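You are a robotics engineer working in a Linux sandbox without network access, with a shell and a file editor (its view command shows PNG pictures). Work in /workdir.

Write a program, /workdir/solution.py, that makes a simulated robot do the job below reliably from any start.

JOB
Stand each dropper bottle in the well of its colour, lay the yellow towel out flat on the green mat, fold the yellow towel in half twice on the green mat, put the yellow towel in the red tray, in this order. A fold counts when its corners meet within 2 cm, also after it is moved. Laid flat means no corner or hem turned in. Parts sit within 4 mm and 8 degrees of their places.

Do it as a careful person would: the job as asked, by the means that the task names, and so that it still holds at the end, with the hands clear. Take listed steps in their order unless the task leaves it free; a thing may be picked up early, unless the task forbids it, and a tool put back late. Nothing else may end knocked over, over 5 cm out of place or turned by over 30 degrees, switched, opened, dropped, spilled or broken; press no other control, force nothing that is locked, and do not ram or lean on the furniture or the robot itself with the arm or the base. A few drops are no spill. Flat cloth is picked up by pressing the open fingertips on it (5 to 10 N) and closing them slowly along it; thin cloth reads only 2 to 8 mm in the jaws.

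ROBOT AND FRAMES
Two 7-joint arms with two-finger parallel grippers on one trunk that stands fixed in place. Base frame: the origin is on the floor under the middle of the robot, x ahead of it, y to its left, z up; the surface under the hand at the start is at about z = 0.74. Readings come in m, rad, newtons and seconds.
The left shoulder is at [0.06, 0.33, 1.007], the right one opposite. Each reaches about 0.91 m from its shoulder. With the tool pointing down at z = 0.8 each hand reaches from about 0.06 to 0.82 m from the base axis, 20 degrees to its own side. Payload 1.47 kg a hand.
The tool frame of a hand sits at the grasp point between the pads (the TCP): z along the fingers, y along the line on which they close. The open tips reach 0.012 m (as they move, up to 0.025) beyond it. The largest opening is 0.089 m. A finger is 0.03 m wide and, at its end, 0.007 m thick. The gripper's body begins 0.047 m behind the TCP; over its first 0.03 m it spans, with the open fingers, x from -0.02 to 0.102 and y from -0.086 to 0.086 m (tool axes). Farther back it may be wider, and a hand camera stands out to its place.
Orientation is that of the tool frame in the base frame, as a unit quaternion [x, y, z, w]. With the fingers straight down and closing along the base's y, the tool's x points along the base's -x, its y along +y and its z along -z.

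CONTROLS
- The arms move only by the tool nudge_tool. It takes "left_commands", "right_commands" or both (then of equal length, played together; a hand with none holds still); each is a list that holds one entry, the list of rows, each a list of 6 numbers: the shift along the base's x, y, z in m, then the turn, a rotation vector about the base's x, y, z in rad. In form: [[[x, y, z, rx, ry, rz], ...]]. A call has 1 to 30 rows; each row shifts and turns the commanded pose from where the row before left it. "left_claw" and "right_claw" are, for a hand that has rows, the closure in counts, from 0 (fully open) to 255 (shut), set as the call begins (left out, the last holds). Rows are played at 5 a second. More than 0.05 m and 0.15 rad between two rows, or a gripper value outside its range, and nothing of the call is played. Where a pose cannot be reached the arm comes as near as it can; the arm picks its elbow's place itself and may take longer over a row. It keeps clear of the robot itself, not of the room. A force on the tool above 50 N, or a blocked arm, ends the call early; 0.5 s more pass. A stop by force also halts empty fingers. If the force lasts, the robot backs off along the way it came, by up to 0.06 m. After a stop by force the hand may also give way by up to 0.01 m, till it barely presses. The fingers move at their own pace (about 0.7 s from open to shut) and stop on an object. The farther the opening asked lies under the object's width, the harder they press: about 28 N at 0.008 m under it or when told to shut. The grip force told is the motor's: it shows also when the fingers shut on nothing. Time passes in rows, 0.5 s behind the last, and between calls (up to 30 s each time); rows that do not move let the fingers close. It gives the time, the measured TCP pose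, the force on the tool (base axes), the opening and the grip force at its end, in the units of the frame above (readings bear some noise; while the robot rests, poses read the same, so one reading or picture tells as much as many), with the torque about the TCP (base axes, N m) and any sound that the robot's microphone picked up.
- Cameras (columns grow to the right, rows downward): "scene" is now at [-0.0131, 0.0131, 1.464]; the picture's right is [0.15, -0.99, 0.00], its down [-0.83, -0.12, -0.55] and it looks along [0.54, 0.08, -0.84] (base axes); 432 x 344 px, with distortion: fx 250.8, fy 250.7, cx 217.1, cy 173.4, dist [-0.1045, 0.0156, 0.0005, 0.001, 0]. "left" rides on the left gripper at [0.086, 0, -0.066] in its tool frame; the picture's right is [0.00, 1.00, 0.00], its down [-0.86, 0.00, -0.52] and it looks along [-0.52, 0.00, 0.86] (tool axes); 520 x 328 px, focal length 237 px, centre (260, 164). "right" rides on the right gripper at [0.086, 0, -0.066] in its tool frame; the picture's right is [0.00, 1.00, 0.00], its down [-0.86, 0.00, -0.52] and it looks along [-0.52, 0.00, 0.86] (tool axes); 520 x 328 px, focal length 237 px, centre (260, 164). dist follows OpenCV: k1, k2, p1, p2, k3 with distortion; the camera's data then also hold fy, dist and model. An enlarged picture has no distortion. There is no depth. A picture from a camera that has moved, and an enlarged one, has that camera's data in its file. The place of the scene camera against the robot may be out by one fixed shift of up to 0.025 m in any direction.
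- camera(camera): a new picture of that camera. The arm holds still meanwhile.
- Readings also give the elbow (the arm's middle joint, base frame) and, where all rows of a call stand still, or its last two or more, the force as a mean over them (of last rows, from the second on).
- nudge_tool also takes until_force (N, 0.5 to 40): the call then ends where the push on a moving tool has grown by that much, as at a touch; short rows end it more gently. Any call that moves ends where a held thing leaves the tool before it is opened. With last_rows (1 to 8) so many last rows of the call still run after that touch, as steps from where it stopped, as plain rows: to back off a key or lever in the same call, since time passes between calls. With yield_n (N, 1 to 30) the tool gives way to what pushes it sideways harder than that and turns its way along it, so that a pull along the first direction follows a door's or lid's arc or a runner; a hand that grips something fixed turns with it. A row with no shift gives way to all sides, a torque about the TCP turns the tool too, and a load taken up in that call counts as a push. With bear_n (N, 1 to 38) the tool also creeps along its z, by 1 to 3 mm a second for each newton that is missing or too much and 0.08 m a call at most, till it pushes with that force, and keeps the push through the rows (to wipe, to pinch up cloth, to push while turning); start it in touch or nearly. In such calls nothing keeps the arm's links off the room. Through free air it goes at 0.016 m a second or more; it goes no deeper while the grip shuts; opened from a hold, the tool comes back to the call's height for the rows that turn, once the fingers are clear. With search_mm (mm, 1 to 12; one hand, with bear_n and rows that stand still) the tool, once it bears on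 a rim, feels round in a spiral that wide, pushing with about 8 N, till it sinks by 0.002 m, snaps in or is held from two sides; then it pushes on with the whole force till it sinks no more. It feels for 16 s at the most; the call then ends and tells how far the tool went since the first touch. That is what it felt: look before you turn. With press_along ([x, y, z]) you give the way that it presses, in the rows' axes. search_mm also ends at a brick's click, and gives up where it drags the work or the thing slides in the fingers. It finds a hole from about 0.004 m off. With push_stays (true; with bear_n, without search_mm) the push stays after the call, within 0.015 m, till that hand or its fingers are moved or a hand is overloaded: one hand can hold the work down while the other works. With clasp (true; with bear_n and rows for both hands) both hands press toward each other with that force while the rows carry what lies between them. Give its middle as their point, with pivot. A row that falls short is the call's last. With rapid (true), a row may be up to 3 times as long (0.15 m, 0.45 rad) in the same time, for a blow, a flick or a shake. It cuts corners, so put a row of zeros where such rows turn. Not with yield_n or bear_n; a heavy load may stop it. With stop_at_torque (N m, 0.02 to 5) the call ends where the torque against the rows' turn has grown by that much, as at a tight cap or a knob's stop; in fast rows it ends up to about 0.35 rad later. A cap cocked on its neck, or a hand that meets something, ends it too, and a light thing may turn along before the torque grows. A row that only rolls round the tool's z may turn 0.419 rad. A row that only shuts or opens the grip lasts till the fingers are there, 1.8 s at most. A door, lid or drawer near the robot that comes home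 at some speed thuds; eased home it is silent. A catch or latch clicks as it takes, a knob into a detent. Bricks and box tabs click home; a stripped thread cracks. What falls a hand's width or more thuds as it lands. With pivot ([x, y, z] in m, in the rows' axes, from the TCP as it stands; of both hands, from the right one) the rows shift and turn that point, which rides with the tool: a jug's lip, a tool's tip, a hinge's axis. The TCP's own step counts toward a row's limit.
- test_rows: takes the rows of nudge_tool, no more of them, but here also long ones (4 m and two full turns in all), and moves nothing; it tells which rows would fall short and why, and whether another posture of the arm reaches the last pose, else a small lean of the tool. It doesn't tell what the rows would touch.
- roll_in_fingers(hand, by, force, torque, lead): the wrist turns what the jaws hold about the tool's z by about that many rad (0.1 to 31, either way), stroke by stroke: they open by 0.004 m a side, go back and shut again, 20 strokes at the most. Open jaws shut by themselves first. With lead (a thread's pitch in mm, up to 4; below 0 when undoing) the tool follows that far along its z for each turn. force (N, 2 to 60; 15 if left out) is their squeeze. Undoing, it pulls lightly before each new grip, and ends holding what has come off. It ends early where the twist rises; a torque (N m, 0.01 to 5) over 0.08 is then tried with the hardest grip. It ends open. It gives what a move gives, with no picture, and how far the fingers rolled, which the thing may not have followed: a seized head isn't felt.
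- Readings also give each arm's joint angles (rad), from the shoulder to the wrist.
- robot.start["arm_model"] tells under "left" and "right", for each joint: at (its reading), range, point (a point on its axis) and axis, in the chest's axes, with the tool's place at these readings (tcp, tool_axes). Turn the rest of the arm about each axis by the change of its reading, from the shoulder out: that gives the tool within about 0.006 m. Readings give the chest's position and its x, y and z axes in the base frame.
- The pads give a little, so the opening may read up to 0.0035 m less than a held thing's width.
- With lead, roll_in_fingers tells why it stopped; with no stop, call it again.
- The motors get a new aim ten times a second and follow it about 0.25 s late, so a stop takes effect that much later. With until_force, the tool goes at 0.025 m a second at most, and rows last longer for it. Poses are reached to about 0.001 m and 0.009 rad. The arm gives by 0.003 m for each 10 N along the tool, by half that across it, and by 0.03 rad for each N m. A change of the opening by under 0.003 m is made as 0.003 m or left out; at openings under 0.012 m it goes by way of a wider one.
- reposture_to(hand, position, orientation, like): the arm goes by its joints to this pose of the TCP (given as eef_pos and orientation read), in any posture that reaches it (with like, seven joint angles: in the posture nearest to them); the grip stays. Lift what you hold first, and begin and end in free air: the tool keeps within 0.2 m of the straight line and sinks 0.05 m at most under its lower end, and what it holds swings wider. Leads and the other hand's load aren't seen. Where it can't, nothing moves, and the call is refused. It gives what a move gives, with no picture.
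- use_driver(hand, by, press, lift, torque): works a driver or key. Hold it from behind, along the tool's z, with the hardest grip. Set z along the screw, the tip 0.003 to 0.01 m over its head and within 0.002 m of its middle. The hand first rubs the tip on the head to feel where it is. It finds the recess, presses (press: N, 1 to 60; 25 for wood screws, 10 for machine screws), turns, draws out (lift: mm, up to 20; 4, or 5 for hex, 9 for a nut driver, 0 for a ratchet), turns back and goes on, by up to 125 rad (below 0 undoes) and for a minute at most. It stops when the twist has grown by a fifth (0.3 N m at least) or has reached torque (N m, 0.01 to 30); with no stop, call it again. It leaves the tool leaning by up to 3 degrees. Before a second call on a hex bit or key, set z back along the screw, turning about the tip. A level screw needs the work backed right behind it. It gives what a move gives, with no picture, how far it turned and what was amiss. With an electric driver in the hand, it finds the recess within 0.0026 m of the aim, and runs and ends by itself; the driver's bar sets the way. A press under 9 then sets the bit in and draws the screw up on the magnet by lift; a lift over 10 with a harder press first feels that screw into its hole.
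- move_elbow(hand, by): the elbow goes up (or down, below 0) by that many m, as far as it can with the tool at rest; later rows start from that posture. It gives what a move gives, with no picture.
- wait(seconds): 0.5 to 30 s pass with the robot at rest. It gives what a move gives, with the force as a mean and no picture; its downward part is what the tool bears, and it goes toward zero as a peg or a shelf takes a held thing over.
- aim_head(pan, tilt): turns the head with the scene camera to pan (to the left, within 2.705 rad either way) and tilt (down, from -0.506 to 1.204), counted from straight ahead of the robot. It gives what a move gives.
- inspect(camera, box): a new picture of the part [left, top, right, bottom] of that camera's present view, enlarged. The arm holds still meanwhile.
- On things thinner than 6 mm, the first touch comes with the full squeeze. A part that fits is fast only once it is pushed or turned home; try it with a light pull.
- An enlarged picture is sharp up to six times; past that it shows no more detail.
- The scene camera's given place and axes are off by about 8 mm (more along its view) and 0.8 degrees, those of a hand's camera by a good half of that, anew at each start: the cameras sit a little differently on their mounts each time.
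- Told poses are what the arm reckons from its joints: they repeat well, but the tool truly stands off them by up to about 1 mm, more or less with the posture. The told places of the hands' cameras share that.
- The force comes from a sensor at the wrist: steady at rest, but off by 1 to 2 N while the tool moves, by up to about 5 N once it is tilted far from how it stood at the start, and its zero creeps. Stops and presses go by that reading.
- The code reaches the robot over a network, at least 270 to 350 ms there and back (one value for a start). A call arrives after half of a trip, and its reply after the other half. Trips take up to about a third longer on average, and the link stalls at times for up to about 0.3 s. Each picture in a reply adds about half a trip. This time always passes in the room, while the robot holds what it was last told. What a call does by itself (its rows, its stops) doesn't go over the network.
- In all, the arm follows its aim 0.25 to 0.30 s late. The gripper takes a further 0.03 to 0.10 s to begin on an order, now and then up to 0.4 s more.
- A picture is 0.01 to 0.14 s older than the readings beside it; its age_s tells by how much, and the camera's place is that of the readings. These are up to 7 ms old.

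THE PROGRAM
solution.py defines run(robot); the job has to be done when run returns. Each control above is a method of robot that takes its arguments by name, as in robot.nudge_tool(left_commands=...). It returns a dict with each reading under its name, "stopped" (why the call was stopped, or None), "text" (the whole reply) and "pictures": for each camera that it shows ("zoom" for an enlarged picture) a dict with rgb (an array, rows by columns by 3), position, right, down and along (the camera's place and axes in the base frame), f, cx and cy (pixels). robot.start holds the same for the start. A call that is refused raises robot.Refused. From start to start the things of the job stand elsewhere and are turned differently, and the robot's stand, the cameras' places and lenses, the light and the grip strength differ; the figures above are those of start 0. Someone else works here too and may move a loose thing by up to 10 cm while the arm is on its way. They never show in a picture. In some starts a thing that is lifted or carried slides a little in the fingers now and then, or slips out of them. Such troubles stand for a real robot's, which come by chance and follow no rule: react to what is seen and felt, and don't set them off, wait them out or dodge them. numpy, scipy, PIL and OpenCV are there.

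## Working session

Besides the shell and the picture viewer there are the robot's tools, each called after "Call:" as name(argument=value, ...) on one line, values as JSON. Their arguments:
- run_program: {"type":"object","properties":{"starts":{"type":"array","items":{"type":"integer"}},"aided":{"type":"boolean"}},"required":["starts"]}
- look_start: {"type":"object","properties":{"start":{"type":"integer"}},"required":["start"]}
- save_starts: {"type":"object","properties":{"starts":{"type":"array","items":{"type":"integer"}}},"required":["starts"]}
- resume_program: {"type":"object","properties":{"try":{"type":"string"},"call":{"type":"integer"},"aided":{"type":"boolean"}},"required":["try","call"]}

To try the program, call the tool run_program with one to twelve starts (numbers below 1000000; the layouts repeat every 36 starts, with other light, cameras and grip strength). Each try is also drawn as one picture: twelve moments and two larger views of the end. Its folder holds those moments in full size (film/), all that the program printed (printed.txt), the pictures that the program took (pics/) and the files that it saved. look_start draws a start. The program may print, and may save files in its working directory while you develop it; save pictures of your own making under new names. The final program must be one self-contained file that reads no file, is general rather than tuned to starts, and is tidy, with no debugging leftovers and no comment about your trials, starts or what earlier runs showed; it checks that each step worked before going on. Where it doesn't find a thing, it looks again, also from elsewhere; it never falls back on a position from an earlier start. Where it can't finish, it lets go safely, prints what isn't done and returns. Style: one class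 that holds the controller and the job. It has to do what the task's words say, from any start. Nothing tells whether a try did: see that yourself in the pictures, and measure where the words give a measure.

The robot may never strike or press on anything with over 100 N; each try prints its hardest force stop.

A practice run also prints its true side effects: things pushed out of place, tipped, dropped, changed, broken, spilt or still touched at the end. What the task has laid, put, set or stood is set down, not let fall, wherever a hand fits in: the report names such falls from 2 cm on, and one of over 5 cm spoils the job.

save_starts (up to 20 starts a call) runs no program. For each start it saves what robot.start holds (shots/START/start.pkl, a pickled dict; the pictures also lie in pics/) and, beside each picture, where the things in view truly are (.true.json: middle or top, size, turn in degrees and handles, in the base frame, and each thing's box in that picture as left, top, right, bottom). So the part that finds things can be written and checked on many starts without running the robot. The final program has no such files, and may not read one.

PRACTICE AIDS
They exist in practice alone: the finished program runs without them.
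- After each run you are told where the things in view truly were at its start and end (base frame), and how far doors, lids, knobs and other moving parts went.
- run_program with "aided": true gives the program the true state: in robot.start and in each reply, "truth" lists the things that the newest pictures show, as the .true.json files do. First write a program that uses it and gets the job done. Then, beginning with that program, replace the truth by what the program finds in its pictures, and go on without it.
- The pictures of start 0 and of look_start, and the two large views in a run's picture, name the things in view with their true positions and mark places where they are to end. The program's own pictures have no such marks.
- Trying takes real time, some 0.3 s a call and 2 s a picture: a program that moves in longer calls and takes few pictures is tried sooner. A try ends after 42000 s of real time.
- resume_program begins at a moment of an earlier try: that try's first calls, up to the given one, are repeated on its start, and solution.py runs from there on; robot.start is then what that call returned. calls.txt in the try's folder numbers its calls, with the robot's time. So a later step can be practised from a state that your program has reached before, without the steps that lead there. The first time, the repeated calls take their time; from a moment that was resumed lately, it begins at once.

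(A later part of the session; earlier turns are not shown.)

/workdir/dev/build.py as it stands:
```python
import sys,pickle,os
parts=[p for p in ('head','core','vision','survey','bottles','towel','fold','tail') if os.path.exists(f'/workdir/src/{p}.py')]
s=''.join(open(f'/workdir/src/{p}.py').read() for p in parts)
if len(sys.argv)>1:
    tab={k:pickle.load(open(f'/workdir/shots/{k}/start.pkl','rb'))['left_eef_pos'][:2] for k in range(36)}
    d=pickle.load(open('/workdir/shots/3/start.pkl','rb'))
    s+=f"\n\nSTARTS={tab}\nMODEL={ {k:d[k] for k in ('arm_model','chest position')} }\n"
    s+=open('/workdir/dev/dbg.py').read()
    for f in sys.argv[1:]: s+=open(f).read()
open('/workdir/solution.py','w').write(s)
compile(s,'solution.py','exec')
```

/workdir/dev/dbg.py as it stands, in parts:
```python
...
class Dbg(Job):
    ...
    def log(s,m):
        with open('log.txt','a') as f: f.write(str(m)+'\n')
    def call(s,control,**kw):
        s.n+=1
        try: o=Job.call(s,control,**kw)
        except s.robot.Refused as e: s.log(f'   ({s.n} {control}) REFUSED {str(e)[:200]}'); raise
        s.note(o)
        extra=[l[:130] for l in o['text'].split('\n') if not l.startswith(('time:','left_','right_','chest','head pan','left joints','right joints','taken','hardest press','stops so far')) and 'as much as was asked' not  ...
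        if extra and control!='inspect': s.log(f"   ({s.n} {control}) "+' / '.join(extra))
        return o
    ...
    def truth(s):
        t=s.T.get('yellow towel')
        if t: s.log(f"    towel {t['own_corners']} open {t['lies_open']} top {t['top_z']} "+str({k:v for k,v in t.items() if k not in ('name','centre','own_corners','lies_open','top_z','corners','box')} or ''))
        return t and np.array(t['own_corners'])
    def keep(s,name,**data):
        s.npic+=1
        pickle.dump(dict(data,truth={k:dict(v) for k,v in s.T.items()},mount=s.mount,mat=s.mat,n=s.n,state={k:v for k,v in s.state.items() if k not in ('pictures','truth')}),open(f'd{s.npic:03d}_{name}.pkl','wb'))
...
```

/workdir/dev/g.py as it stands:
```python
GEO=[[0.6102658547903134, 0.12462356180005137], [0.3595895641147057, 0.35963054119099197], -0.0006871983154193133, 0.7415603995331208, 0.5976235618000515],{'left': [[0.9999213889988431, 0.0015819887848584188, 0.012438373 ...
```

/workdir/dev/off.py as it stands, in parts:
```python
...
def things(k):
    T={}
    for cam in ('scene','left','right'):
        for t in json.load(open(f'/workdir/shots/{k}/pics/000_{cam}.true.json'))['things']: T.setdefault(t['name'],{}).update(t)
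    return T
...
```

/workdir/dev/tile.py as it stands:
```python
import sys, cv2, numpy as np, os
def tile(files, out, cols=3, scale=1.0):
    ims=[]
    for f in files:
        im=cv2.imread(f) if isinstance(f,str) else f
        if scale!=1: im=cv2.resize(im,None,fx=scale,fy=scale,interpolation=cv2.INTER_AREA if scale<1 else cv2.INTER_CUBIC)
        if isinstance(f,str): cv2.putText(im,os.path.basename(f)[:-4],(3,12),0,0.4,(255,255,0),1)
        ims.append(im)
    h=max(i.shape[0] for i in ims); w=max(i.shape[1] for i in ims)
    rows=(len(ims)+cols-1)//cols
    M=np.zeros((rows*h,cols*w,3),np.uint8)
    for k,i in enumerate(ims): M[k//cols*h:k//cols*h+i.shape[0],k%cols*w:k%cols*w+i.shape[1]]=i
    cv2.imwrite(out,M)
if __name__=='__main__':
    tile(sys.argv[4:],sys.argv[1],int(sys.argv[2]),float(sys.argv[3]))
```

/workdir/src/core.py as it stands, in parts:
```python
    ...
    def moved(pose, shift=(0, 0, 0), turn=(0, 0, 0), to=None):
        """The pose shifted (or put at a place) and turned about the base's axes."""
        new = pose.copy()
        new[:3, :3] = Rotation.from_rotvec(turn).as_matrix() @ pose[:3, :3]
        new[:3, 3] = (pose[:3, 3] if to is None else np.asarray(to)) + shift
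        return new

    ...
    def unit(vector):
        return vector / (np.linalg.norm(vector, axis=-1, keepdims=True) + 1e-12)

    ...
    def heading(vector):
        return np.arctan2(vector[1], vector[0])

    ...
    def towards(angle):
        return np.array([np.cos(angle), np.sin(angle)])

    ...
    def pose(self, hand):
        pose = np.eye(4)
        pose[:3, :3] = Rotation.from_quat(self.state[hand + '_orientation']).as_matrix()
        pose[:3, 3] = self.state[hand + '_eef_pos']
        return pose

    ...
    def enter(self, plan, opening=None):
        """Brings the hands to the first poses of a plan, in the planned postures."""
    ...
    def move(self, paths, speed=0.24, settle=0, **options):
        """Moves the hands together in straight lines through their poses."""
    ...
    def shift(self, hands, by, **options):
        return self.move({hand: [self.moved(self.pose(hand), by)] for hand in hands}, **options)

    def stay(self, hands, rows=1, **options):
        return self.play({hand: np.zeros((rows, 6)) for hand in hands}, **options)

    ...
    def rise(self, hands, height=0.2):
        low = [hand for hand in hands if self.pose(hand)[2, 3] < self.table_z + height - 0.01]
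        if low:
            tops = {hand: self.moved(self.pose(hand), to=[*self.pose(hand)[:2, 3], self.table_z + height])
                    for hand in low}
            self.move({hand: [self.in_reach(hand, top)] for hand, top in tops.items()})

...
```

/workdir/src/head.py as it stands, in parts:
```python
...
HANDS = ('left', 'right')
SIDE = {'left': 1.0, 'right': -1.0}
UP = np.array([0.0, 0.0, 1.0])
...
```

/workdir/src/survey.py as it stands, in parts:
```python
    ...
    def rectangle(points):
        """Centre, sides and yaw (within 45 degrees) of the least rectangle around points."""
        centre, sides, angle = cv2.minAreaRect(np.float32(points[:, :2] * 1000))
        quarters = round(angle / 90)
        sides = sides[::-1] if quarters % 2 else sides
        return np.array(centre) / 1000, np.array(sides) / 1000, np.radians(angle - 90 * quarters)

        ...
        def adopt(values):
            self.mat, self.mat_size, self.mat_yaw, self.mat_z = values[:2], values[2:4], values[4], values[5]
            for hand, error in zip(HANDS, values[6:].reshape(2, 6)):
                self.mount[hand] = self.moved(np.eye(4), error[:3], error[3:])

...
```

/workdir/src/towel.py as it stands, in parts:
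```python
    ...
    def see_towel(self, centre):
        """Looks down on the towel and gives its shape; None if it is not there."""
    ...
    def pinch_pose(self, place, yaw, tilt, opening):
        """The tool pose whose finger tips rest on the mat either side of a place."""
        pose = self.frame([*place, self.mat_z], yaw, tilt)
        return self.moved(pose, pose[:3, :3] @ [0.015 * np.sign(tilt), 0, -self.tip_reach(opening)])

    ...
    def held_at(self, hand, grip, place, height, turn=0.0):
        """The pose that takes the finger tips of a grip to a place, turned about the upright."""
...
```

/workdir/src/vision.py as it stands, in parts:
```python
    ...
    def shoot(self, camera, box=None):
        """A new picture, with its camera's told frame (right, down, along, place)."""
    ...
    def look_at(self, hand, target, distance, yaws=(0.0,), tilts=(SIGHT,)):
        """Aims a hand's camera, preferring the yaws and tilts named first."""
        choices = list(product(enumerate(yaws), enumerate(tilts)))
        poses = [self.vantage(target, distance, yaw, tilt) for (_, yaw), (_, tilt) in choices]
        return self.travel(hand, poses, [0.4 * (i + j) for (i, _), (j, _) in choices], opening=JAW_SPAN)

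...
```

```bash
cd /workdir; cat dev/gv.py dev/off.py dev/tv.py; cat runs/012_start6/log.txt | cut -c1-400; ls runs/012_start6; python3 dev/gv.py 012_start6
```

```text
from tv import *
r=sys.argv[1]; D=load(r,'grip'); V=views(r); ims=[cv2.resize(bgr(d['pic']),(420,int(420*d['pic']['rgb'].shape[0]/d['pic']['rgb'].shape[1])),interpolation=cv2.INTER_AREA)[:265] for d in D]
tile(V,'m1.png',4,1); out=[cv2.imread('m1.png')]
if ims: tile(ims,'m0.png',4,1); out.append(cv2.imread('m0.png'))
cv2.imwrite('v.png',np.vstack(out))
"offline helpers"
import sys,pickle,types,numpy as np,cv2,glob,json,os
sys.path.insert(0,'/workdir/dev')
from tile import tile
def module():
    parts=[p for p in ('head','core','vision','survey','bottles','towel','fold','tail') if os.path.exists(f'/workdir/src/{p}.py')]
    m=types.ModuleType('sol'); exec(compile(''.join(open(f'/workdir/src/{p}.py').read() for p in parts),'sol','exec'),m.__dict__); return m
M=module()
def job(k=3):
    r=types.SimpleNamespace(start=pickle.load(open(f'/workdir/shots/{k}/start.pkl','rb')),Refused=Exception)
    r.camera=lambda camera: dict(r.start)
    return M.Job(r)
def things(k):
    T={}
    for cam in ('scene','left','right'):
        for t in json.load(open(f'/workdir/shots/{k}/pics/000_{cam}.true.json'))['things']: T.setdefault(t['name'],{}).update(t)
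    return T
def load(run,pat='*'):
    return [pickle.load(open(f,'rb'))|{'file':f} for f in sorted(glob.glob(f'/workdir/runs/{run}/d*_{pat}.pkl'))]
def bgr(p): return np.ascontiguousarray(p['rgb'][...,::-1])
def show(ims,cols=3,scale=1.0): tile(ims,'/workdir/dev/v.png',cols,scale)
def draw(j,t,corners=None,c=None,half=0.22,marks=(),text=''):
    c=j.mat if c is None else c
    pts=j.grid(c,half,0.001,j.mat_z+0.002); im=np.nan_to_num(j.sample(t['picture'],pts))[::-1,::-1,::-1].astype(np.uint8).copy(); n=im.shape[0]
    P=lambda p: (int(round(n-1-(p[1]-pts[0,0,1])*1000)),int(round(n-1-(p[0]-pts[0,0,0])*1000)))
    for p in t['outline'][::6]: cv2.circle(im,P(p),0,(255,0,255),-1)
    for x in j.tips(t):
        cv2.line(im,P(x['place']-0.004*j.towards(x['inward'])),P(x['place']-0.012*j.towards(x['inward'])),(255,255,255),1); cv2.putText(im,'%d'%min(9,x['rating']*10),P(x['place']-0.022*j.towards(x['inward'])+[-.004,.004]),0,0.4,(255,255,255),1)
    for i,p in enumerate(corners if corners is not None else []): cv2.circle(im,P(p),3,(0,0,255),1); cv2.putText(im,'abcd'[i],P(np.array(p[:2])+[0,-.005]),0,0.4,(0,0,255),1)
    for p in marks: cv2.circle(im,P(p),9,(255,128,0),1)
    cv2.putText(im,text,(3,14),0,0.45,(255,255,255),1)
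    return im
"towel views of runs: python3 tv.py run k k k"
from off import *
def views(run):
    D=load(run); out=[]; j=job(int(run.split('start')[1])%36)
    for i,d in enumerate(D):
        if 'towel' not in d: continue
        j.mat,j.mat_size,j.mat_yaw,j.mat_z,j.wall_y=d['geo']; j.mount=d['mount']; t=d['towel']; T=d['truth'].get('yellow towel',{})
        marks=D[i+1].get('marks',[]) if i+1<len(D) else []
        c=j.mat if np.abs(t['middle']-j.mat).max()<0.08 else t['middle']
        out.append(draw(j,t,T.get('own_corners'),c,0.21,marks,f"{run[4:]} #{len(out)} n{d['n']} {T.get('lies_open')} A{t['area']:.3f}"))
    return out
if __name__=='__main__':
    R=[views(f'{sys.argv[1]}_start{k}') for k in sys.argv[2:]]; n=max(map(len,R))
    if len(R)==1: show(R[0],min(n,4),0.9)
    else: show([im for r in R for im in r+[r[0]*0]*(n-len(r))],n,min(1,1800/420/n))
[5 t=260 r=13] seen area 0.0873
    towel [[0.764, 0.265, 0.743], [0.781, -0.03, 0.745], [0.496, -0.042, 0.748], [0.474, 0.249, 0.743]] open 0.98 top 0.753 
[10 t=277 r=128] fold1 pinched | l [0.5051, 0.2336, 0.7686] F[-2.3, -0.6, 8.7] w0.0027 | r [0.5136, -0.0259, 0.7681] F[0.3, -0.4, 8.0] w0.0031
    towel [[0.752, 0.268, 0.743], [0.777, -0.026, 0.747], [0.515, -0.039, 0.745], [0.491, 0.25, 0.743]] open 0.93 top 0.757 
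[13 t=283 r=199] over True | l [0.7163, 0.2455, 0.7755] F[-0.6, 0.2, 0.3] w0.0027 | r [0.7373, -0.0198, 0.7752] F[0.5, 0.3, -0.3] w0.0027
    towel [[0.753, 0.267, 0.743], [0.778, -0.025, 0.747], [0.744, -0.031, 0.752], [0.7, 0.26, 0.746]] open 0.46 top 0.768 
[16 t=285 r=238] open | l [0.7164, 0.2456, 0.7756] F[-0.6, 0.1, 0.2] w0.0598 | r [0.7374, -0.0199, 0.7753] F[0.3, 0.4, -0.1] w0.0595
    towel [[0.753, 0.267, 0.743], [0.767, -0.029, 0.749], [0.715, -0.032, 0.752], [0.685, 0.255, 0.746]] open 0.46 top 0.769 
[23 t=296 r=273] seen area 0.0404
    towel [[0.753, 0.267, 0.743], [0.768, -0.029, 0.747], [0.71, -0.031, 0.751], [0.685, 0.255, 0.746]] open 0.46 top 0.769 
[31 t=319 r=376] fold2 pinched | l [0.6926, 0.2364, 0.7701] F[-1.3, 2.5, 10.0] w0.0024 | r [0.3295, -0.3993, 1.0799] F[0.4, 0.3, 0.5] w0.0887
    towel [[0.755, 0.267, 0.743], [0.768, -0.028, 0.746], [0.723, -0.015, 0.75], [0.689, 0.239, 0.744]] open 0.45 top 0.776 
[33 t=322 r=414] over True | l [0.6968, 0.0178, 0.7766] F[-1.3, 0.3, 2.6] w0.0024 | r [0.3295, -0.3991, 1.08] F[0.1, 0.1, 0.3] w0.0887
    towel [[0.77, 0.252, 0.745], [0.767, -0.028, 0.75], [0.723, -0.015, 0.752], [0.7, 0.029, 0.748]] open 0.35 top 0.773 
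[35 t=325 r=441] open | l [0.6963, 0.0187, 0.7758] F[-0.6, 0.2, 0.0] w0.0605 | r [0.3296, -0.3992, 1.0799] F[0.1, 0.0, 0.4] w0.0887
    towel [[0.771, 0.252, 0.745], [0.769, -0.029, 0.749], [0.724, -0.024, 0.753], [0.7, 0.047, 0.753]] open 0.36 top 0.778 
[42 t=336 r=480] seen area 0.0311
    towel [[0.771, 0.252, 0.745], [0.769, -0.029, 0.749], [0.724, -0.024, 0.753], [0.71, 0.06, 0.769]] open 0.36 top 0.781 
calls.txt
d001_towel.pkl
d002_grip.pkl
d003_grip.pkl
d004_grip.pkl
d005_grip.pkl
d006_towel.pkl
d007_grip.pkl
d008_grip.pkl
d009_grip.pkl
d010_towel.pkl
d011_grip.pkl
film
film.png
log.txt
pics
printed.txt
solution.py
```

View /workdir/dev/v.png

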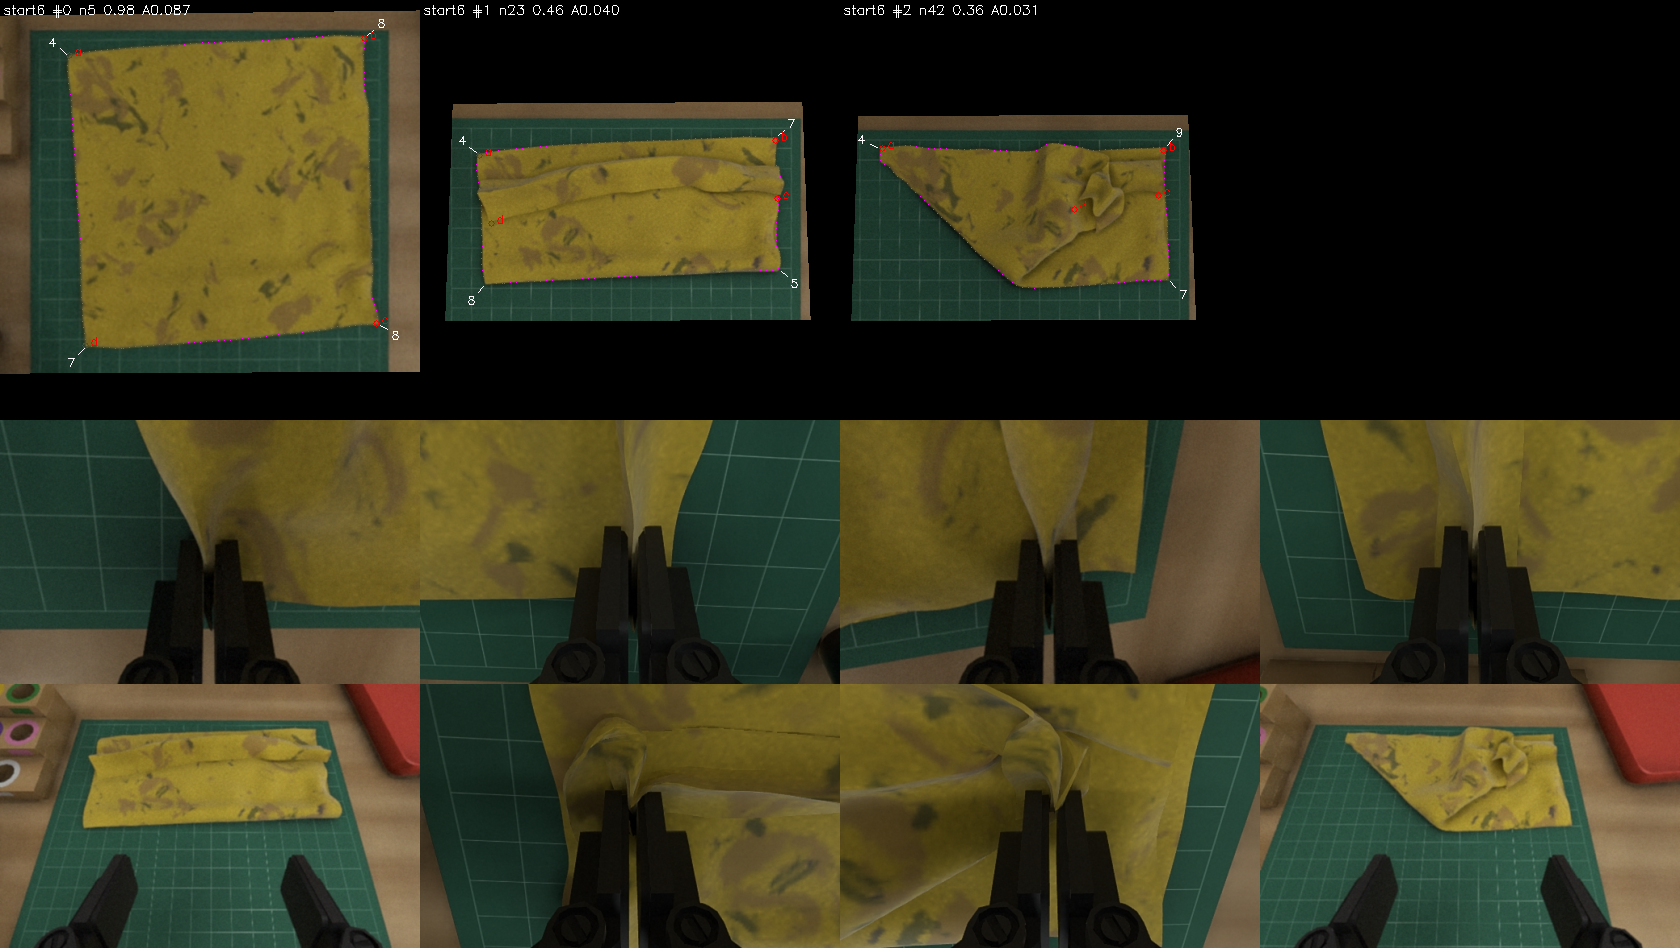

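```bash
cd /workdir; nproc
python3 - <<'E'
import sys; sys.path.insert(0,'/workdir/dev')
from off import *
for k in range(36):
    T=things(k); print(k,T['green mat']['top'][:2],T.get('red tray',{}).get('centre',T.get('red tray',{}).get('top'))[:2] if 'red tray' in T else None,end=' | ')
E
cat > dev/x5.py <<'E'
class X(Dbg):
    def quad(s,t):
        c,sz,yaw=s.rectangle(t['outline']); out={}
        for sx,sy in product((-1,1),(-1,1)):
            d=sx*s.towards(yaw)+sy*s.towards(yaw+np.pi/2); out[sx,sy]=t['outline'][np.argmax(t['outline']@d)]
        return out
    def hang_fold(s,spec,centre,way,name,w=0.04,F=9,half=0.15):
        "spec: hand -> (place, outward leans); centre: middle of folded towel; way: drag direction"
        P={h:spec[h][0] for h in spec}; mid=sum(P.values())/2; ch={}
        line=s.unit(P['left']-P['right']); want=np.array([-way[1],way[0]]); want*=np.sign(want@line)
        turn=(s.heading(want)-s.heading(line)+np.pi)%(2*np.pi)-np.pi
        for h,(p,leans) in spec.items():
            out=s.unit(p-mid); r=np.linalg.norm(p-mid); paths=[]; costs=[]
            for f,(i,t) in product((0,1),enumerate(leans)):
                g=s.pinch_pose(p,s.heading(out)+f*np.pi,t if f else -t,w)
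                def at(u,z):
                    q=s.moved(g,turn=turn*UP); off=Rotation.from_rotvec(turn*UP).apply(g[:3,3]-[*mid,s.mat_z])
                    return s.moved(q,to=np.array([*(centre+u*way),s.mat_z+z])+off)
                paths.append([s.moved(g,0.06*UP),g,s.moved(g,0.15*UP),at(-0.11,0.15),at(-0.06,0.11),at(0.025,0.04),at(0.058,0.008)]); costs.append(0.6*i)
            ch[h]=(paths,costs)
        plan=s.plan(ch); H=list(plan)
        s.enter(plan,w); s.move({h:[s.moved(plan[h]['path'][1],0.012*UP)] for h in H})
        press=dict(bear_n=F,press_along=[0,0,-1]); s.stay(H,6,**press); s.stay(H,3,opening=0,**press); s.watch(name+' pinched')
        for h in H: s.keep('grip',pic=s.shoot(h))
        ok=s.move({h:plan[h]['path'][2:4] for h in H},speed=0.15,settle=2); s.watch(f'up {ok}')
        s.keep('grip',pic=s.shoot('scene',[110,40,270,168]))
        ok=s.move({h:plan[h]['path'][4:] for h in H},speed=0.12); s.watch(f'laid {ok}')
        s.stay(H,2,opening=0.02); s.watch('open')
        s.move({h:[s.moved(s.pose(h),[*(0.02*way),0.004]),s.moved(s.pose(h),[*(0.04*way),0.04])] for h in H},speed=0.08); s.rise(H,0.14)
    def close(s,p):
        if s.look_at('right',[*p,s.mat_z],0.25,(0,0.5,-0.5),(0.9,0.7,0.5)): s.keep('grip',pic=s.shoot('right'))
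    def go(s):
        s.adopt(*GEO); s.boxes=[(np.array([*(s.mat+[0.05,0.19]),0.7]),np.array([*(s.mat+[0.19,0.36]),0.86]))]
        t=s.see_towel(s.mat); Q=s.quad(t); v=s.unit(Q[-1,1]-Q[-1,-1]); u=np.array([v[1],-v[0]])
        s.hang_fold({h:((Q[-1,SIDE[h]]+Q[1,SIDE[h]])/2-SIDE[h]*v*0.016-0.004*u,(0,)) for h in HANDS},s.mat+[-0.05,0],np.array([1.0,0]),'fold1')
        t=s.see_towel(s.mat); Q=s.quad(t); s.close(t['middle'])
E
python3 dev/build.py dev/g.py dev/x5.py
```

```text
2
0 [0.46, 0.075] [0.7, -0.244] | 1 [0.61, 0.025] [0.794, -0.308] | 2 [0.61, 0.025] [0.797, -0.317] | 3 [0.51, 0.025] [0.65, -0.285] | 4 [0.66, 0.125] [0.841, -0.21] | 5 [0.41, 0.025] [0.58, -0.315] | 6 [0.61, 0.125] [0.812, -0.208] | 7 [0.66, 0.075] [0.823, -0.279] | 8 [0.61, 0.025] [0.842, -0.269] | 9 [0.51, 0.025] [0.712, -0.293] | 10 [0.51, 0.025] [0.664, -0.307] | 11 [0.56, 0.075] [0.735, -0.246] | 12 [0.51, 0.025] [0.701, -0.312] | 13 [0.66, 0.075] [0.877, -0.232] | 14 [0.41, 0.025] [0.573, -0.305] | 15 [0.51, 0.025] [0.725, -0.293] | 16 [0.61, 0.075] [0.769, -0.259] | 17 [0.66, 0.025] [0.844, -0.307] | 18 [0.71, 0.025] [0.896, -0.296] | 19 [0.61, 0.075] [0.806, -0.253] | 20 [0.61, 0.075] [0.762, -0.233] | 21 [0.61, 0.025] [0.756, -0.298] | 22 [0.61, 0.075] [0.787, -0.269] | 23 [0.66, 0.025] [0.847, -0.286] | 24 [0.51, 0.125] [0.772, -0.169] | 25 [0.61, 0.025] [0.801, -0.301] | 26 [0.61, 0.025] [0.787, -0.314] | 27 [0.56, 0.075] [0.703, -0.245] | 28 [0.61, 0.025] [0.786, -0.314] | 29 [0.61, 0.025] [0.761, -0.315] | 30 [0.56, 0.025] [0.763, -0.296] | 31 [0.61, 0.025] [0.819, -0.286] | 32 [0.51, 0.025] [0.752, -0.288] | 33 [0.66, 0.025] [0.816, -0.295] | 34 [0.56, 0.075] [0.797, -0.246] | 35 [0.61, 0.025] [0.824, -0.297] | 
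```

Call:
resume_program(try="011_start6", call=122, aided=true)

```text
start 6: the program ran to its end; ended at 301 s after 25 calls; force stops 0; side effects: none; picture: runs/013_start6/film.png
truly, at the start (base frame, m): red dropper bottle middle [0.424, 0.382, 0.778], turned -132.0 degrees; orange dropper bottle middle [0.581, 0.364, 0.778], turned -59.0 degrees; yellow dropper bottle middle [0.522, 0.394, 0.778], turned 161.0 degrees; green dropper bottle middle [0.426, 0.328, 0.778], turned -48.0 degrees; teal dropper bottle middle [0.497, 0.45, 0.778], turned -10.0 degrees; blue dropper bottle middle [0.484, 0.503, 0.778], turned -91.0 degrees; purple dropper bottle middle [0.451, 0.444, 0.778], turned 84.0 degrees; pink dropper bottle middle [0.58, 0.492, 0.778], turned -22.0 degrees; brown dropper bottle middle [0.482, 0.345, 0.778], turned 154.0 degrees; black dropper bottle middle [0.416, 0.275, 0.778], turned 25.0 degrees; white dropper bottle middle [0.531, 0.507, 0.778], turned 52.0 degrees; yellow towel middle [0.515, -0.177, 0.758], its own corners [[0.456, -0.272, 0.741], [0.517, -0.233, 0.741], [0.519, -0.157, 0.769], [0.452, -0.13, 0.759]], 20% lying open; green mat top [0.61, 0.125, 0.742], turned -90.0 degrees; red tray top [0.812, -0.208, 0.744], turned -84.0 degrees
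truly, at the end (base frame, m): red dropper bottle middle [0.424, 0.382, 0.778], turned -132.0 degrees; orange dropper bottle middle [0.581, 0.364, 0.778], turned -59.0 degrees; yellow dropper bottle middle [0.522, 0.394, 0.778], turned 161.0 degrees; green dropper bottle middle [0.426, 0.328, 0.778], turned -48.0 degrees; teal dropper bottle middle [0.497, 0.45, 0.778], turned -10.0 degrees; blue dropper bottle middle [0.484, 0.503, 0.778], turned -91.0 degrees; purple dropper bottle middle [0.451, 0.444, 0.778], turned 84.0 degrees; brown dropper bottle middle [0.482, 0.345, 0.778], turned 154.0 degrees; black dropper bottle middle [0.416, 0.275, 0.778], turned 25.0 degrees; white dropper bottle middle [0.531, 0.507, 0.778], turned 52.0 degrees; yellow towel middle [0.554, 0.127, 0.745], its own corners [[0.489, 0.275, 0.746], [0.487, -0.022, 0.743], [0.487, -0.019, 0.753], [0.487, 0.276, 0.748]], 49% lying open; green mat top [0.61, 0.125, 0.742], turned -90.0 degrees; red tray top [0.812, -0.208, 0.744], turned -84.0 degrees; bottle stand middle [0.73, 0.4, 0.767], turned -90.0 degrees
```

```bash
cd /workdir; cut -c1-300 runs/013_start6/log.txt; cd dev; python3 gv.py 013_start6
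```

```text
[5 t=260 r=15] seen area 0.0873
    towel [[0.764, 0.265, 0.743], [0.781, -0.03, 0.745], [0.496, -0.042, 0.748], [0.474, 0.249, 0.743]] open 0.98 top 0.753 
[10 t=277 r=157] fold1 pinched | l [0.618, 0.2385, 0.7689] F[-0.3, -0.7, 8.9] w0.0044 | r [0.6365, -0.0197, 0.7682] F[-0.8, 0.1, 9.5] w0.0027
    towel [[0.748, 0.266, 0.743], [0.767, -0.029, 0.746], [0.509, -0.045, 0.746], [0.492, 0.252, 0.743]] open 0.89 top 0.76 
[13 t=281 r=232] up True | l [0.4491, 0.2561, 0.9093] F[-0.5, 0.1, -0.1] w0.0024 | r [0.4484, -0.0081, 0.9087] F[0.5, -0.1, -0.1] w0.0027
    towel [[0.455, 0.272, 0.752], [0.458, -0.022, 0.754], [0.432, -0.017, 0.752], [0.443, 0.275, 0.754]] open 0.07 top 0.898 
[15 t=285 r=290] laid True | l [0.6184, 0.2558, 0.773] F[-1.0, -0.2, 1.2] w0.0024 | r [0.6183, -0.0053, 0.7736] F[-0.4, 0.1, 0.7] w0.0027
    towel [[0.489, 0.275, 0.746], [0.487, -0.022, 0.743], [0.487, -0.02, 0.753], [0.488, 0.276, 0.748]] open 0.48 top 0.762 
[16 t=286 r=312] open | l [0.6183, 0.2552, 0.7731] F[-0.6, 0.1, 0.3] w0.0197 | r [0.618, -0.0057, 0.7733] F[-0.2, 0.1, 0.3] w0.0197
    towel [[0.489, 0.275, 0.746], [0.487, -0.022, 0.743], [0.487, -0.019, 0.753], [0.487, 0.276, 0.748]] open 0.49 top 0.757 
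[23 t=297 r=367] seen area 0.0446
    towel [[0.489, 0.275, 0.746], [0.487, -0.022, 0.743], [0.487, -0.019, 0.753], [0.487, 0.276, 0.748]] open 0.49 top 0.755 
```

View /workdir/dev/v.png

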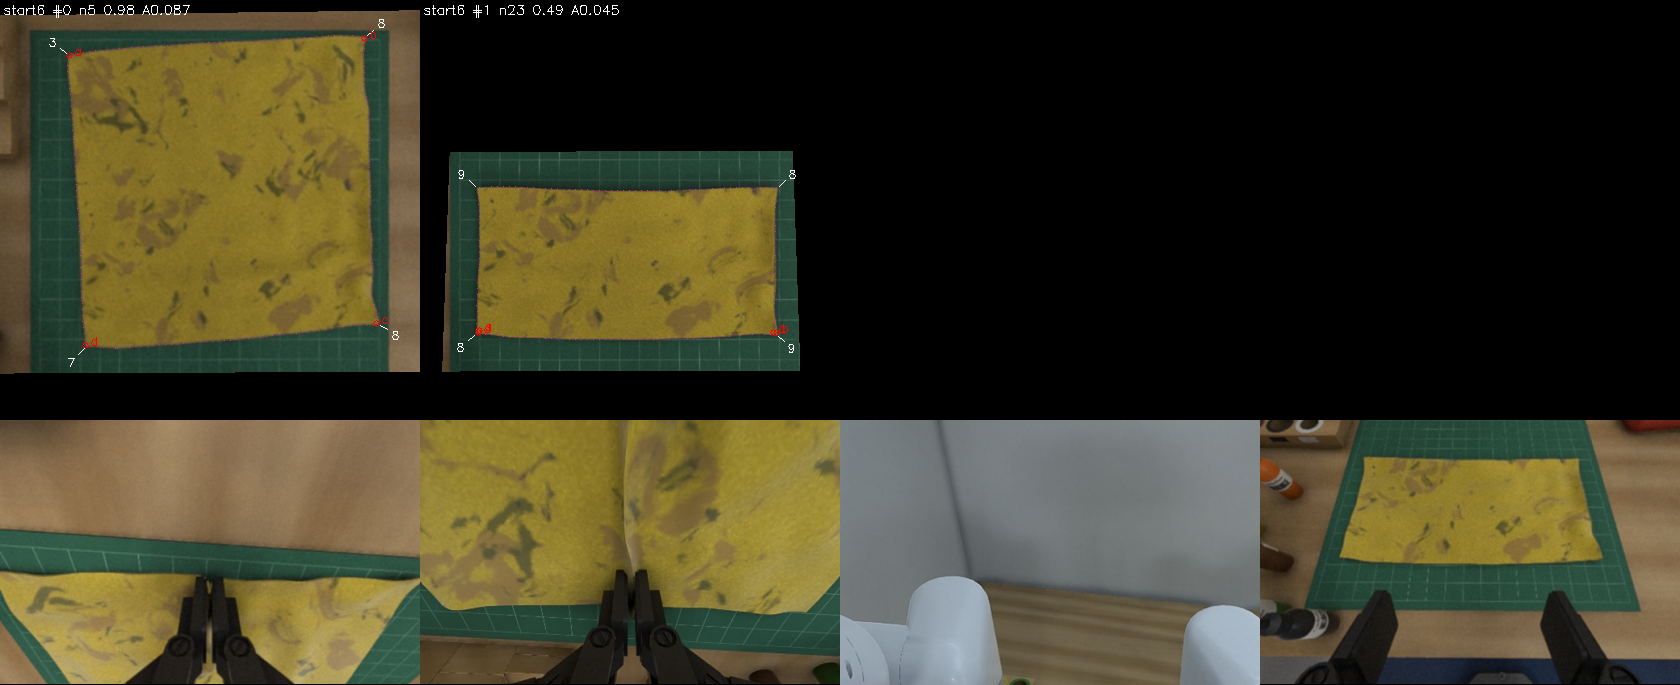

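```bash
cd /workdir; tail -3 runs/013_start6/calls.txt
cat > dev/x6.py <<'E'
class X(X):
    def probe(s,h,p,out,t,w,F,name):
        P=[s.pinch_pose(p,s.heading(out)+f*np.pi,t if f else -t,w) for f in (0,1)]
        plan=s.plan({h:([[s.moved(g,0.06*UP),g] for g in P],[0,0])}); H=[h]
        s.enter(plan,w); s.move({h:[s.moved(plan[h]['path'][1],0.012*UP)]})
        press=dict(bear_n=F,press_along=[0,0,-1]); s.stay(H,6,**press); s.stay(H,3,opening=0,**press); s.watch(name+' pinched')
        s.shift(H,0.02*UP,speed=0.05); s.watch('raised'); s.keep('grip',pic=s.shoot(h,[130,120,390,284])); s.shift(H,-0.016*UP,speed=0.05)
        s.stay(H,3,**press); s.stay(H,3,opening=w+0.008,**press); s.shift(H,0.05*UP,speed=0.12); s.watch('opened')
    def go(s):
        s.adopt(*GEO); s.boxes=[(np.array([*(s.mat+[0.05,0.19]),0.7]),np.array([*(s.mat+[0.19,0.36]),0.86]))]
        out=np.array([-1.0,0]); p=np.array([0.483,0.127])
        s.probe('right',p-0.016*out,out,0,0.04,9,'plain')
        s.probe('right',p-0.004*out,out,0.35,0.045,9,'lean at edge')
        t=s.see_towel(s.mat)
E
python3 dev/build.py dev/g.py dev/x5.py dev/x6.py
```

```text
145 298.1 s inspect
146 300.5 s nudge_tool
147 300.8 s camera
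```

Call:
resume_program(try="013_start6", call=147, aided=true)

```text
start 6: the program ran to its end; ended at 337 s after 25 calls; force stops 0; side effects: none; picture: runs/014_start6/film.png
truly, at the start (base frame, m): red dropper bottle middle [0.424, 0.382, 0.778], turned -132.0 degrees; orange dropper bottle middle [0.581, 0.364, 0.778], turned -59.0 degrees; yellow dropper bottle middle [0.522, 0.394, 0.778], turned 161.0 degrees; green dropper bottle middle [0.426, 0.328, 0.778], turned -48.0 degrees; teal dropper bottle middle [0.497, 0.45, 0.778], turned -10.0 degrees; blue dropper bottle middle [0.484, 0.503, 0.778], turned -91.0 degrees; purple dropper bottle middle [0.451, 0.444, 0.778], turned 84.0 degrees; pink dropper bottle middle [0.58, 0.492, 0.778], turned -22.0 degrees; brown dropper bottle middle [0.482, 0.345, 0.778], turned 154.0 degrees; black dropper bottle middle [0.416, 0.275, 0.778], turned 25.0 degrees; white dropper bottle middle [0.531, 0.507, 0.778], turned 52.0 degrees; yellow towel middle [0.515, -0.177, 0.758], its own corners [[0.456, -0.272, 0.741], [0.517, -0.233, 0.741], [0.519, -0.157, 0.769], [0.452, -0.13, 0.759]], 20% lying open; green mat top [0.61, 0.125, 0.742], turned -90.0 degrees; red tray top [0.812, -0.208, 0.744], turned -84.0 degrees
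truly, at the end (base frame, m): red dropper bottle middle [0.424, 0.382, 0.778], turned -132.0 degrees; orange dropper bottle middle [0.581, 0.364, 0.778], turned -59.0 degrees; yellow dropper bottle middle [0.522, 0.394, 0.778], turned 161.0 degrees; green dropper bottle middle [0.426, 0.328, 0.778], turned -48.0 degrees; teal dropper bottle middle [0.497, 0.45, 0.778], turned -10.0 degrees; blue dropper bottle middle [0.484, 0.503, 0.778], turned -91.0 degrees; purple dropper bottle middle [0.451, 0.444, 0.778], turned 84.0 degrees; pink dropper bottle middle [0.58, 0.492, 0.778], turned -22.0 degrees; brown dropper bottle middle [0.482, 0.345, 0.778], turned 154.0 degrees; black dropper bottle middle [0.416, 0.275, 0.778], turned 25.0 degrees; white dropper bottle middle [0.531, 0.507, 0.778], turned 52.0 degrees; yellow towel middle [0.545, 0.131, 0.746], its own corners [[0.477, 0.265, 0.745], [0.473, -0.003, 0.743], [0.46, 0.015, 0.751], [0.477, 0.267, 0.747]], 48% lying open; green mat top [0.61, 0.125, 0.742], turned -90.0 degrees; red tray top [0.812, -0.208, 0.744], turned -84.0 degrees
```

```bash
cd /workdir; cut -c1-300 runs/014_start6/log.txt; cd dev; python3 gv.py 014_start6
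```

```text
[6 t=310 r=67] plain pinched | l [0.3307, 0.2993, 1.0805] F[-0.6, 0.1, 0.0] w0.0197 | r [0.5002, 0.1293, 0.7693] F[0.0, -0.1, 9.7] w0.0048
    towel [[0.478, 0.26, 0.745], [0.474, -0.002, 0.743], [0.472, 0.003, 0.754], [0.477, 0.26, 0.746]] open 0.47 top 0.759 
[7 t=312 r=93] raised | l [0.3308, 0.2993, 1.0804] F[-0.7, 0.2, 0.0] w0.0197 | r [0.4983, 0.1275, 0.7826] F[0.3, 0.2, 0.8] w0.0048
    towel [[0.477, 0.257, 0.745], [0.474, -0.002, 0.743], [0.472, 0.002, 0.753], [0.476, 0.257, 0.747]] open 0.47 top 0.771 
[12 t=318 r=170] opened | l [0.3309, 0.2993, 1.0804] F[-0.6, 0.3, 0.1] w0.0197 | r [0.4983, 0.1275, 0.8117] F[0.1, 0.1, -0.4] w0.0476
    towel [[0.482, 0.269, 0.746], [0.474, -0.005, 0.743], [0.475, -0.003, 0.754], [0.481, 0.27, 0.748]] open 0.5 top 0.758 
[16 t=326 r=236] lean at edge pinched | l [0.3307, 0.2992, 1.0805] F[-0.6, 0.5, 0.0] w0.0197 | r [0.495, 0.1286, 0.7726] F[0.2, -1.3, 9.5] w0.0044
    towel [[0.474, 0.257, 0.745], [0.472, -0.003, 0.743], [0.459, 0.017, 0.75], [0.473, 0.258, 0.747]] open 0.48 top 0.764 
[17 t=328 r=261] raised | l [0.3308, 0.2993, 1.0804] F[-0.6, 0.5, 0.0] w0.0197 | r [0.4937, 0.127, 0.7858] F[0.6, 0.9, 0.2] w0.0044
    towel [[0.473, 0.255, 0.745], [0.473, -0.003, 0.743], [0.459, 0.016, 0.75], [0.472, 0.255, 0.747]] open 0.47 top 0.775 
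[22 t=334 r=364] opened | l [0.3309, 0.2993, 1.0804] F[-0.7, 0.4, 0.1] w0.0197 | r [0.4931, 0.1261, 0.8142] F[0.4, 0.4, -0.1] w0.053
    towel [[0.477, 0.265, 0.745], [0.473, -0.003, 0.743], [0.46, 0.015, 0.751], [0.477, 0.267, 0.747]] open 0.48 top 0.771 
[25 t=336 r=378] seen area 0.0426
    towel [[0.477, 0.265, 0.745], [0.473, -0.003, 0.743], [0.46, 0.015, 0.751], [0.477, 0.267, 0.747]] open 0.48 top 0.771 
```

View /workdir/dev/v.png

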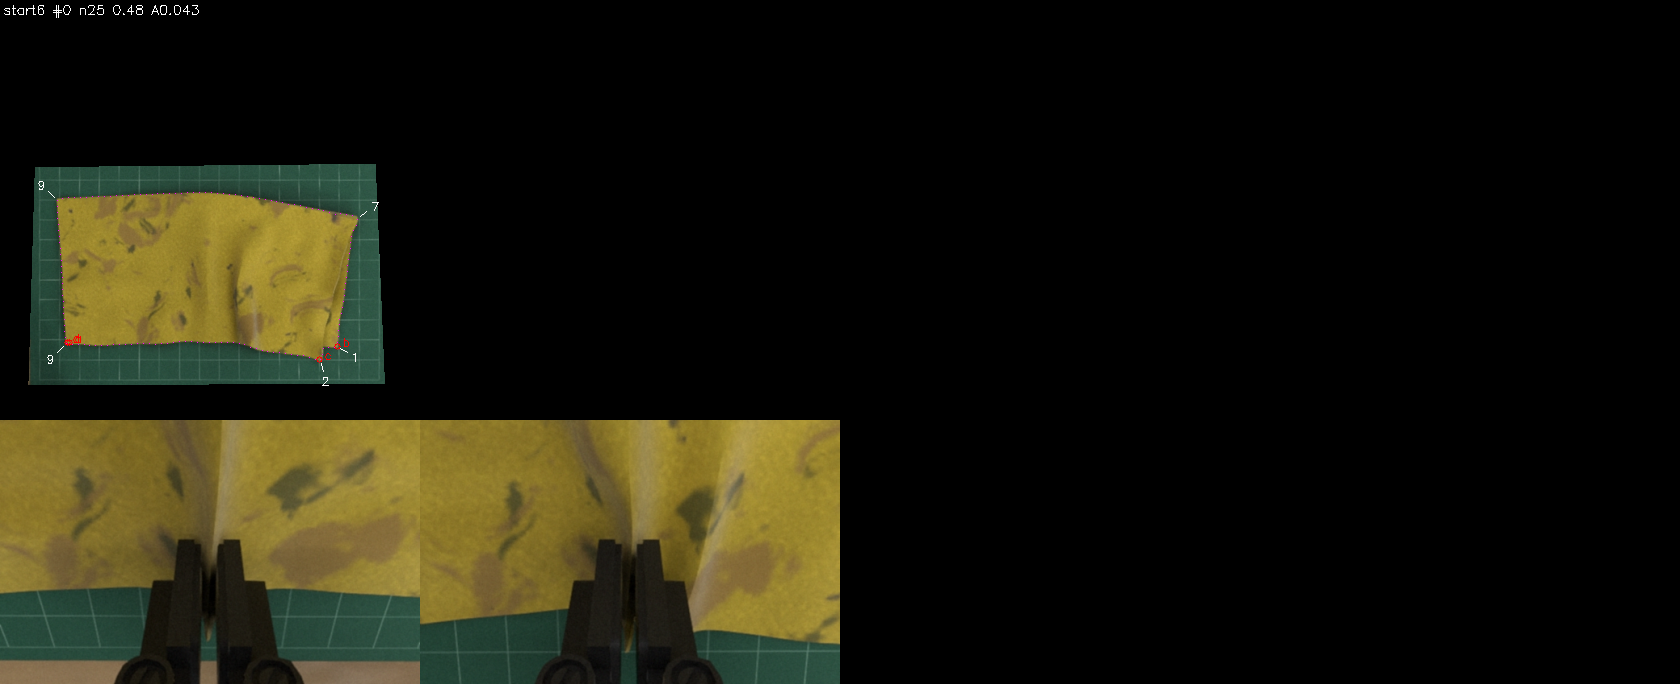

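```bash
cd /workdir
cat > dev/x6.py <<'E'
class X(X):
    def carry(s,p,out,tray,yaw,w=0.04,F=10):
        h='right'; H=[h]; paths=[]; costs=[]
        for f,t,k in product((0,1),(0,0.25,-0.25),range(4)):
            g=s.pinch_pose(p,s.heading(out)+f*np.pi,t,w); way=s.towards(yaw+k*np.pi/2)
            turn=(s.heading(way)-s.heading(out)+np.pi)%(2*np.pi)-np.pi
            paths.append([s.moved(g,0.06*UP),g,s.held_at(h,g,p-0.06*out,0.12),s.held_at(h,g,p-0.06*out,0.21),s.held_at(h,g,tray-0.04*way,0.21,turn),s.held_at(h,g,tray-0.04*way,0.15,turn),s.held_at(h,g,tray+0.035*way,0.05,turn),s.held_at(h,g,tray+0.06*way,0.012,turn)]); costs.append(3*abs(t)+0.3*abs(turn)+10*(1+paths[-1][-1][2,2]))
        plan=s.plan({h:(paths,costs)}); P=plan[h]['path']; s.log(f"carry option {plan[h]['index']}")
        s.enter(plan,w); s.move({h:[s.moved(P[1],0.016*UP)]})
        press=dict(bear_n=F,press_along=[0,0,-1]); s.stay(H,6,**press); s.stay(H,3,opening=0,**press); s.watch('carry pinched')
        s.move({h:P[2:6]},speed=0.2,settle=2); s.watch('over tray'); s.keep('grip',pic=s.shoot('right')); s.keep('grip',pic=s.shoot('scene'))
        s.move({h:P[6:]},speed=0.12); s.watch('laid')
        press=dict(bear_n=5,press_along=[0,0,-1]); s.stay(H,4,**press); s.stay(H,3,opening=w+0.01,**press); s.shift(H,0.06*UP,speed=0.1); s.rise(H); s.watch('done')
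    def go(s):
        s.adopt(*GEO); s.boxes=[(np.array([*(s.mat+[0.05,0.19]),0.7]),np.array([*(s.mat+[0.19,0.36]),0.86]))]
        s.call('aim_head',pan=0.0,tilt=0.8)
        t=s.see_towel(s.mat-[0.05,0]); Q=s.quad(t); u=s.unit(Q[1,1]-Q[-1,1]); v=np.array([-u[1],u[0]])
        s.hang_fold({'left':((Q[1,1]+Q[1,-1])/2-0.018*u+0.004*v,(0,-0.2,0.2)),'right':((Q[-1,1]+Q[-1,-1])/2+0.016*u+0.004*v,(0,0.2,0.35,0.5))},s.mat+[-0.05,0],np.array([0,-1.0]),'fold2')
        t=s.see_towel(s.mat-[0.05,0]); Q=s.quad(t); s.close(t['middle']); v=s.unit(Q[1,1]-Q[1,-1])
        s.carry((Q[1,-1]+Q[-1,-1])/2+0.016*v,-v,np.array([0.812,-0.208]),np.radians(-84))
        s.close(np.array([0.812,-0.208])); s.truth()
E
python3 dev/build.py dev/g.py dev/x5.py dev/x6.py
```

```text
(no output)
```

Call:
resume_program(try="013_start6", call=147, aided=true)

```text
start 6: the program ran to its end; ended at 307 s after 6 calls; force stops 0; side effects: none; picture: runs/015_start6/film.png
truly, at the start (base frame, m): red dropper bottle middle [0.424, 0.382, 0.778], turned -132.0 degrees; orange dropper bottle middle [0.581, 0.364, 0.778], turned -59.0 degrees; yellow dropper bottle middle [0.522, 0.394, 0.778], turned 161.0 degrees; green dropper bottle middle [0.426, 0.328, 0.778], turned -48.0 degrees; teal dropper bottle middle [0.497, 0.45, 0.778], turned -10.0 degrees; blue dropper bottle middle [0.484, 0.503, 0.778], turned -91.0 degrees; purple dropper bottle middle [0.451, 0.444, 0.778], turned 84.0 degrees; pink dropper bottle middle [0.58, 0.492, 0.778], turned -22.0 degrees; brown dropper bottle middle [0.482, 0.345, 0.778], turned 154.0 degrees; black dropper bottle middle [0.416, 0.275, 0.778], turned 25.0 degrees; white dropper bottle middle [0.531, 0.507, 0.778],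 turned 52.0 degrees; yellow towel middle [0.515, -0.177, 0.758], its own corners [[0.456, -0.272, 0.741], [0.517, -0.233, 0.741], [0.519, -0.157, 0.769], [0.452, -0.13, 0.759]], 20% lying open; green mat top [0.61, 0.125, 0.742], turned -90.0 degrees; red tray top [0.812, -0.208, 0.744], turned -84.0 degrees
truly, at the end (base frame, m): red dropper bottle middle [0.424, 0.382, 0.778], turned -132.0 degrees; orange dropper bottle middle [0.581, 0.364, 0.778], turned -59.0 degrees; yellow dropper bottle middle [0.522, 0.394, 0.778], turned 161.0 degrees; green dropper bottle middle [0.426, 0.328, 0.778], turned -48.0 degrees; teal dropper bottle middle [0.497, 0.45, 0.778], turned -10.0 degrees; blue dropper bottle middle [0.484, 0.503, 0.778], turned -91.0 degrees; purple dropper bottle middle [0.451, 0.444, 0.778], turned 84.0 degrees; pink dropper bottle middle [0.58, 0.492, 0.778], turned -22.0 degrees; brown dropper bottle middle [0.482, 0.345, 0.778], turned 154.0 degrees; black dropper bottle middle [0.416, 0.275, 0.778], turned 25.0 degrees; white dropper bottle middle [0.531, 0.507, 0.778], turned 52.0 degrees; yellow towel middle [0.554, 0.127, 0.745], its own corners [[0.489, 0.275, 0.746], [0.487, -0.022, 0.743], [0.487, -0.019, 0.753], [0.487, 0.276, 0.748]], 49% lying open; green mat top [0.61, 0.125, 0.742], turned -90.0 degrees; red tray top [0.812, -0.208, 0.744], turned -84.0 degrees
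n run
    try: b.go()
         ~~~~^^
  File "solution.py", line 889, in go
    s.hang_fold({'left':((Q[1,1]+Q[1,-1])/2-0.018*u+0.004*v,(0,-0.2,0.2)),'right':((Q[-1,1]+Q[-1,-1])/2+0.016*u+0.004*v,(0,0.2,0.35,0.5))},s.mat+[-0.05,0],np.array([0,-1.0]),'fold2')
    ~~~~~~~~~~~^^^^^^^^^^^^^^^^^^^^^^^^^^^^^^^^^^^^^^^^^^^^^^^^^^^^^^^^^^^^^^^^^^^^^^^^^^^^^^^^^^^^^^^^^^^^^^^^^^^^^^^^^^^^^^^^^^^^^^^^^^^^^^^^^^^^^^^^^^^^^^^^^^^^^^^^^^^^^^^^^^^^^^^
  File "solution.py", line 856, in hang_fold
    plan=s.plan(ch); H=list(plan)
                       ~~~~^^^^^^
TypeError: 'NoneType' object is not iterable
```

```bash
cd /workdir; cut -c1-300 runs/015_start6/log.txt; cd dev; python3 gv.py 015_start6
```

```text
[6 t=306 r=18] seen area 0.0448
    towel [[0.489, 0.275, 0.746], [0.487, -0.022, 0.743], [0.487, -0.019, 0.753], [0.487, 0.276, 0.748]] open 0.49 top 0.755 
   plan FAILED [('left', 6), ('right', 8)] best {'left': [0.1, 0.2], 'right': [0.8, 0.9]}
Traceback (most recent call last):
  File "solution.py", line 818, in run
    try: b.go()
         ~~~~^^
  File "solution.py", line 889, in go
    s.hang_fold({'left':((Q[1,1]+Q[1,-1])/2-0.018*u+0.004*v,(0,-0.2,0.2)),'right':((Q[-1,1]+Q[-1,-1])/2+0.016*u+0.004*v,(0,0.2,0.35,0.5))},s.mat+[-0.05,0],np.array([0,-1.0]),'fold2')
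    ~~~~~~~~~~~^^^^^^^^^^^^^^^^^^^^^^^^^^^^^^^^^^^^^^^^^^^^^^^^^^^^^^^^^^^^^^^^^^^^^^^^^^^^^^^^^^^^^^^^^^^^^^^^^^^^^^^^^^^^^^^^^^^^^^^^^^^^^^^^^^^^^^^^^^^^^^^^^^^^^^^^^^^^^^^^^^^^^^^
  File "solution.py", line 856, in hang_fold
    plan=s.plan(ch); H=list(plan)
                       ~~~~^^^^^^
TypeError: 'NoneType' object is not iterable
```

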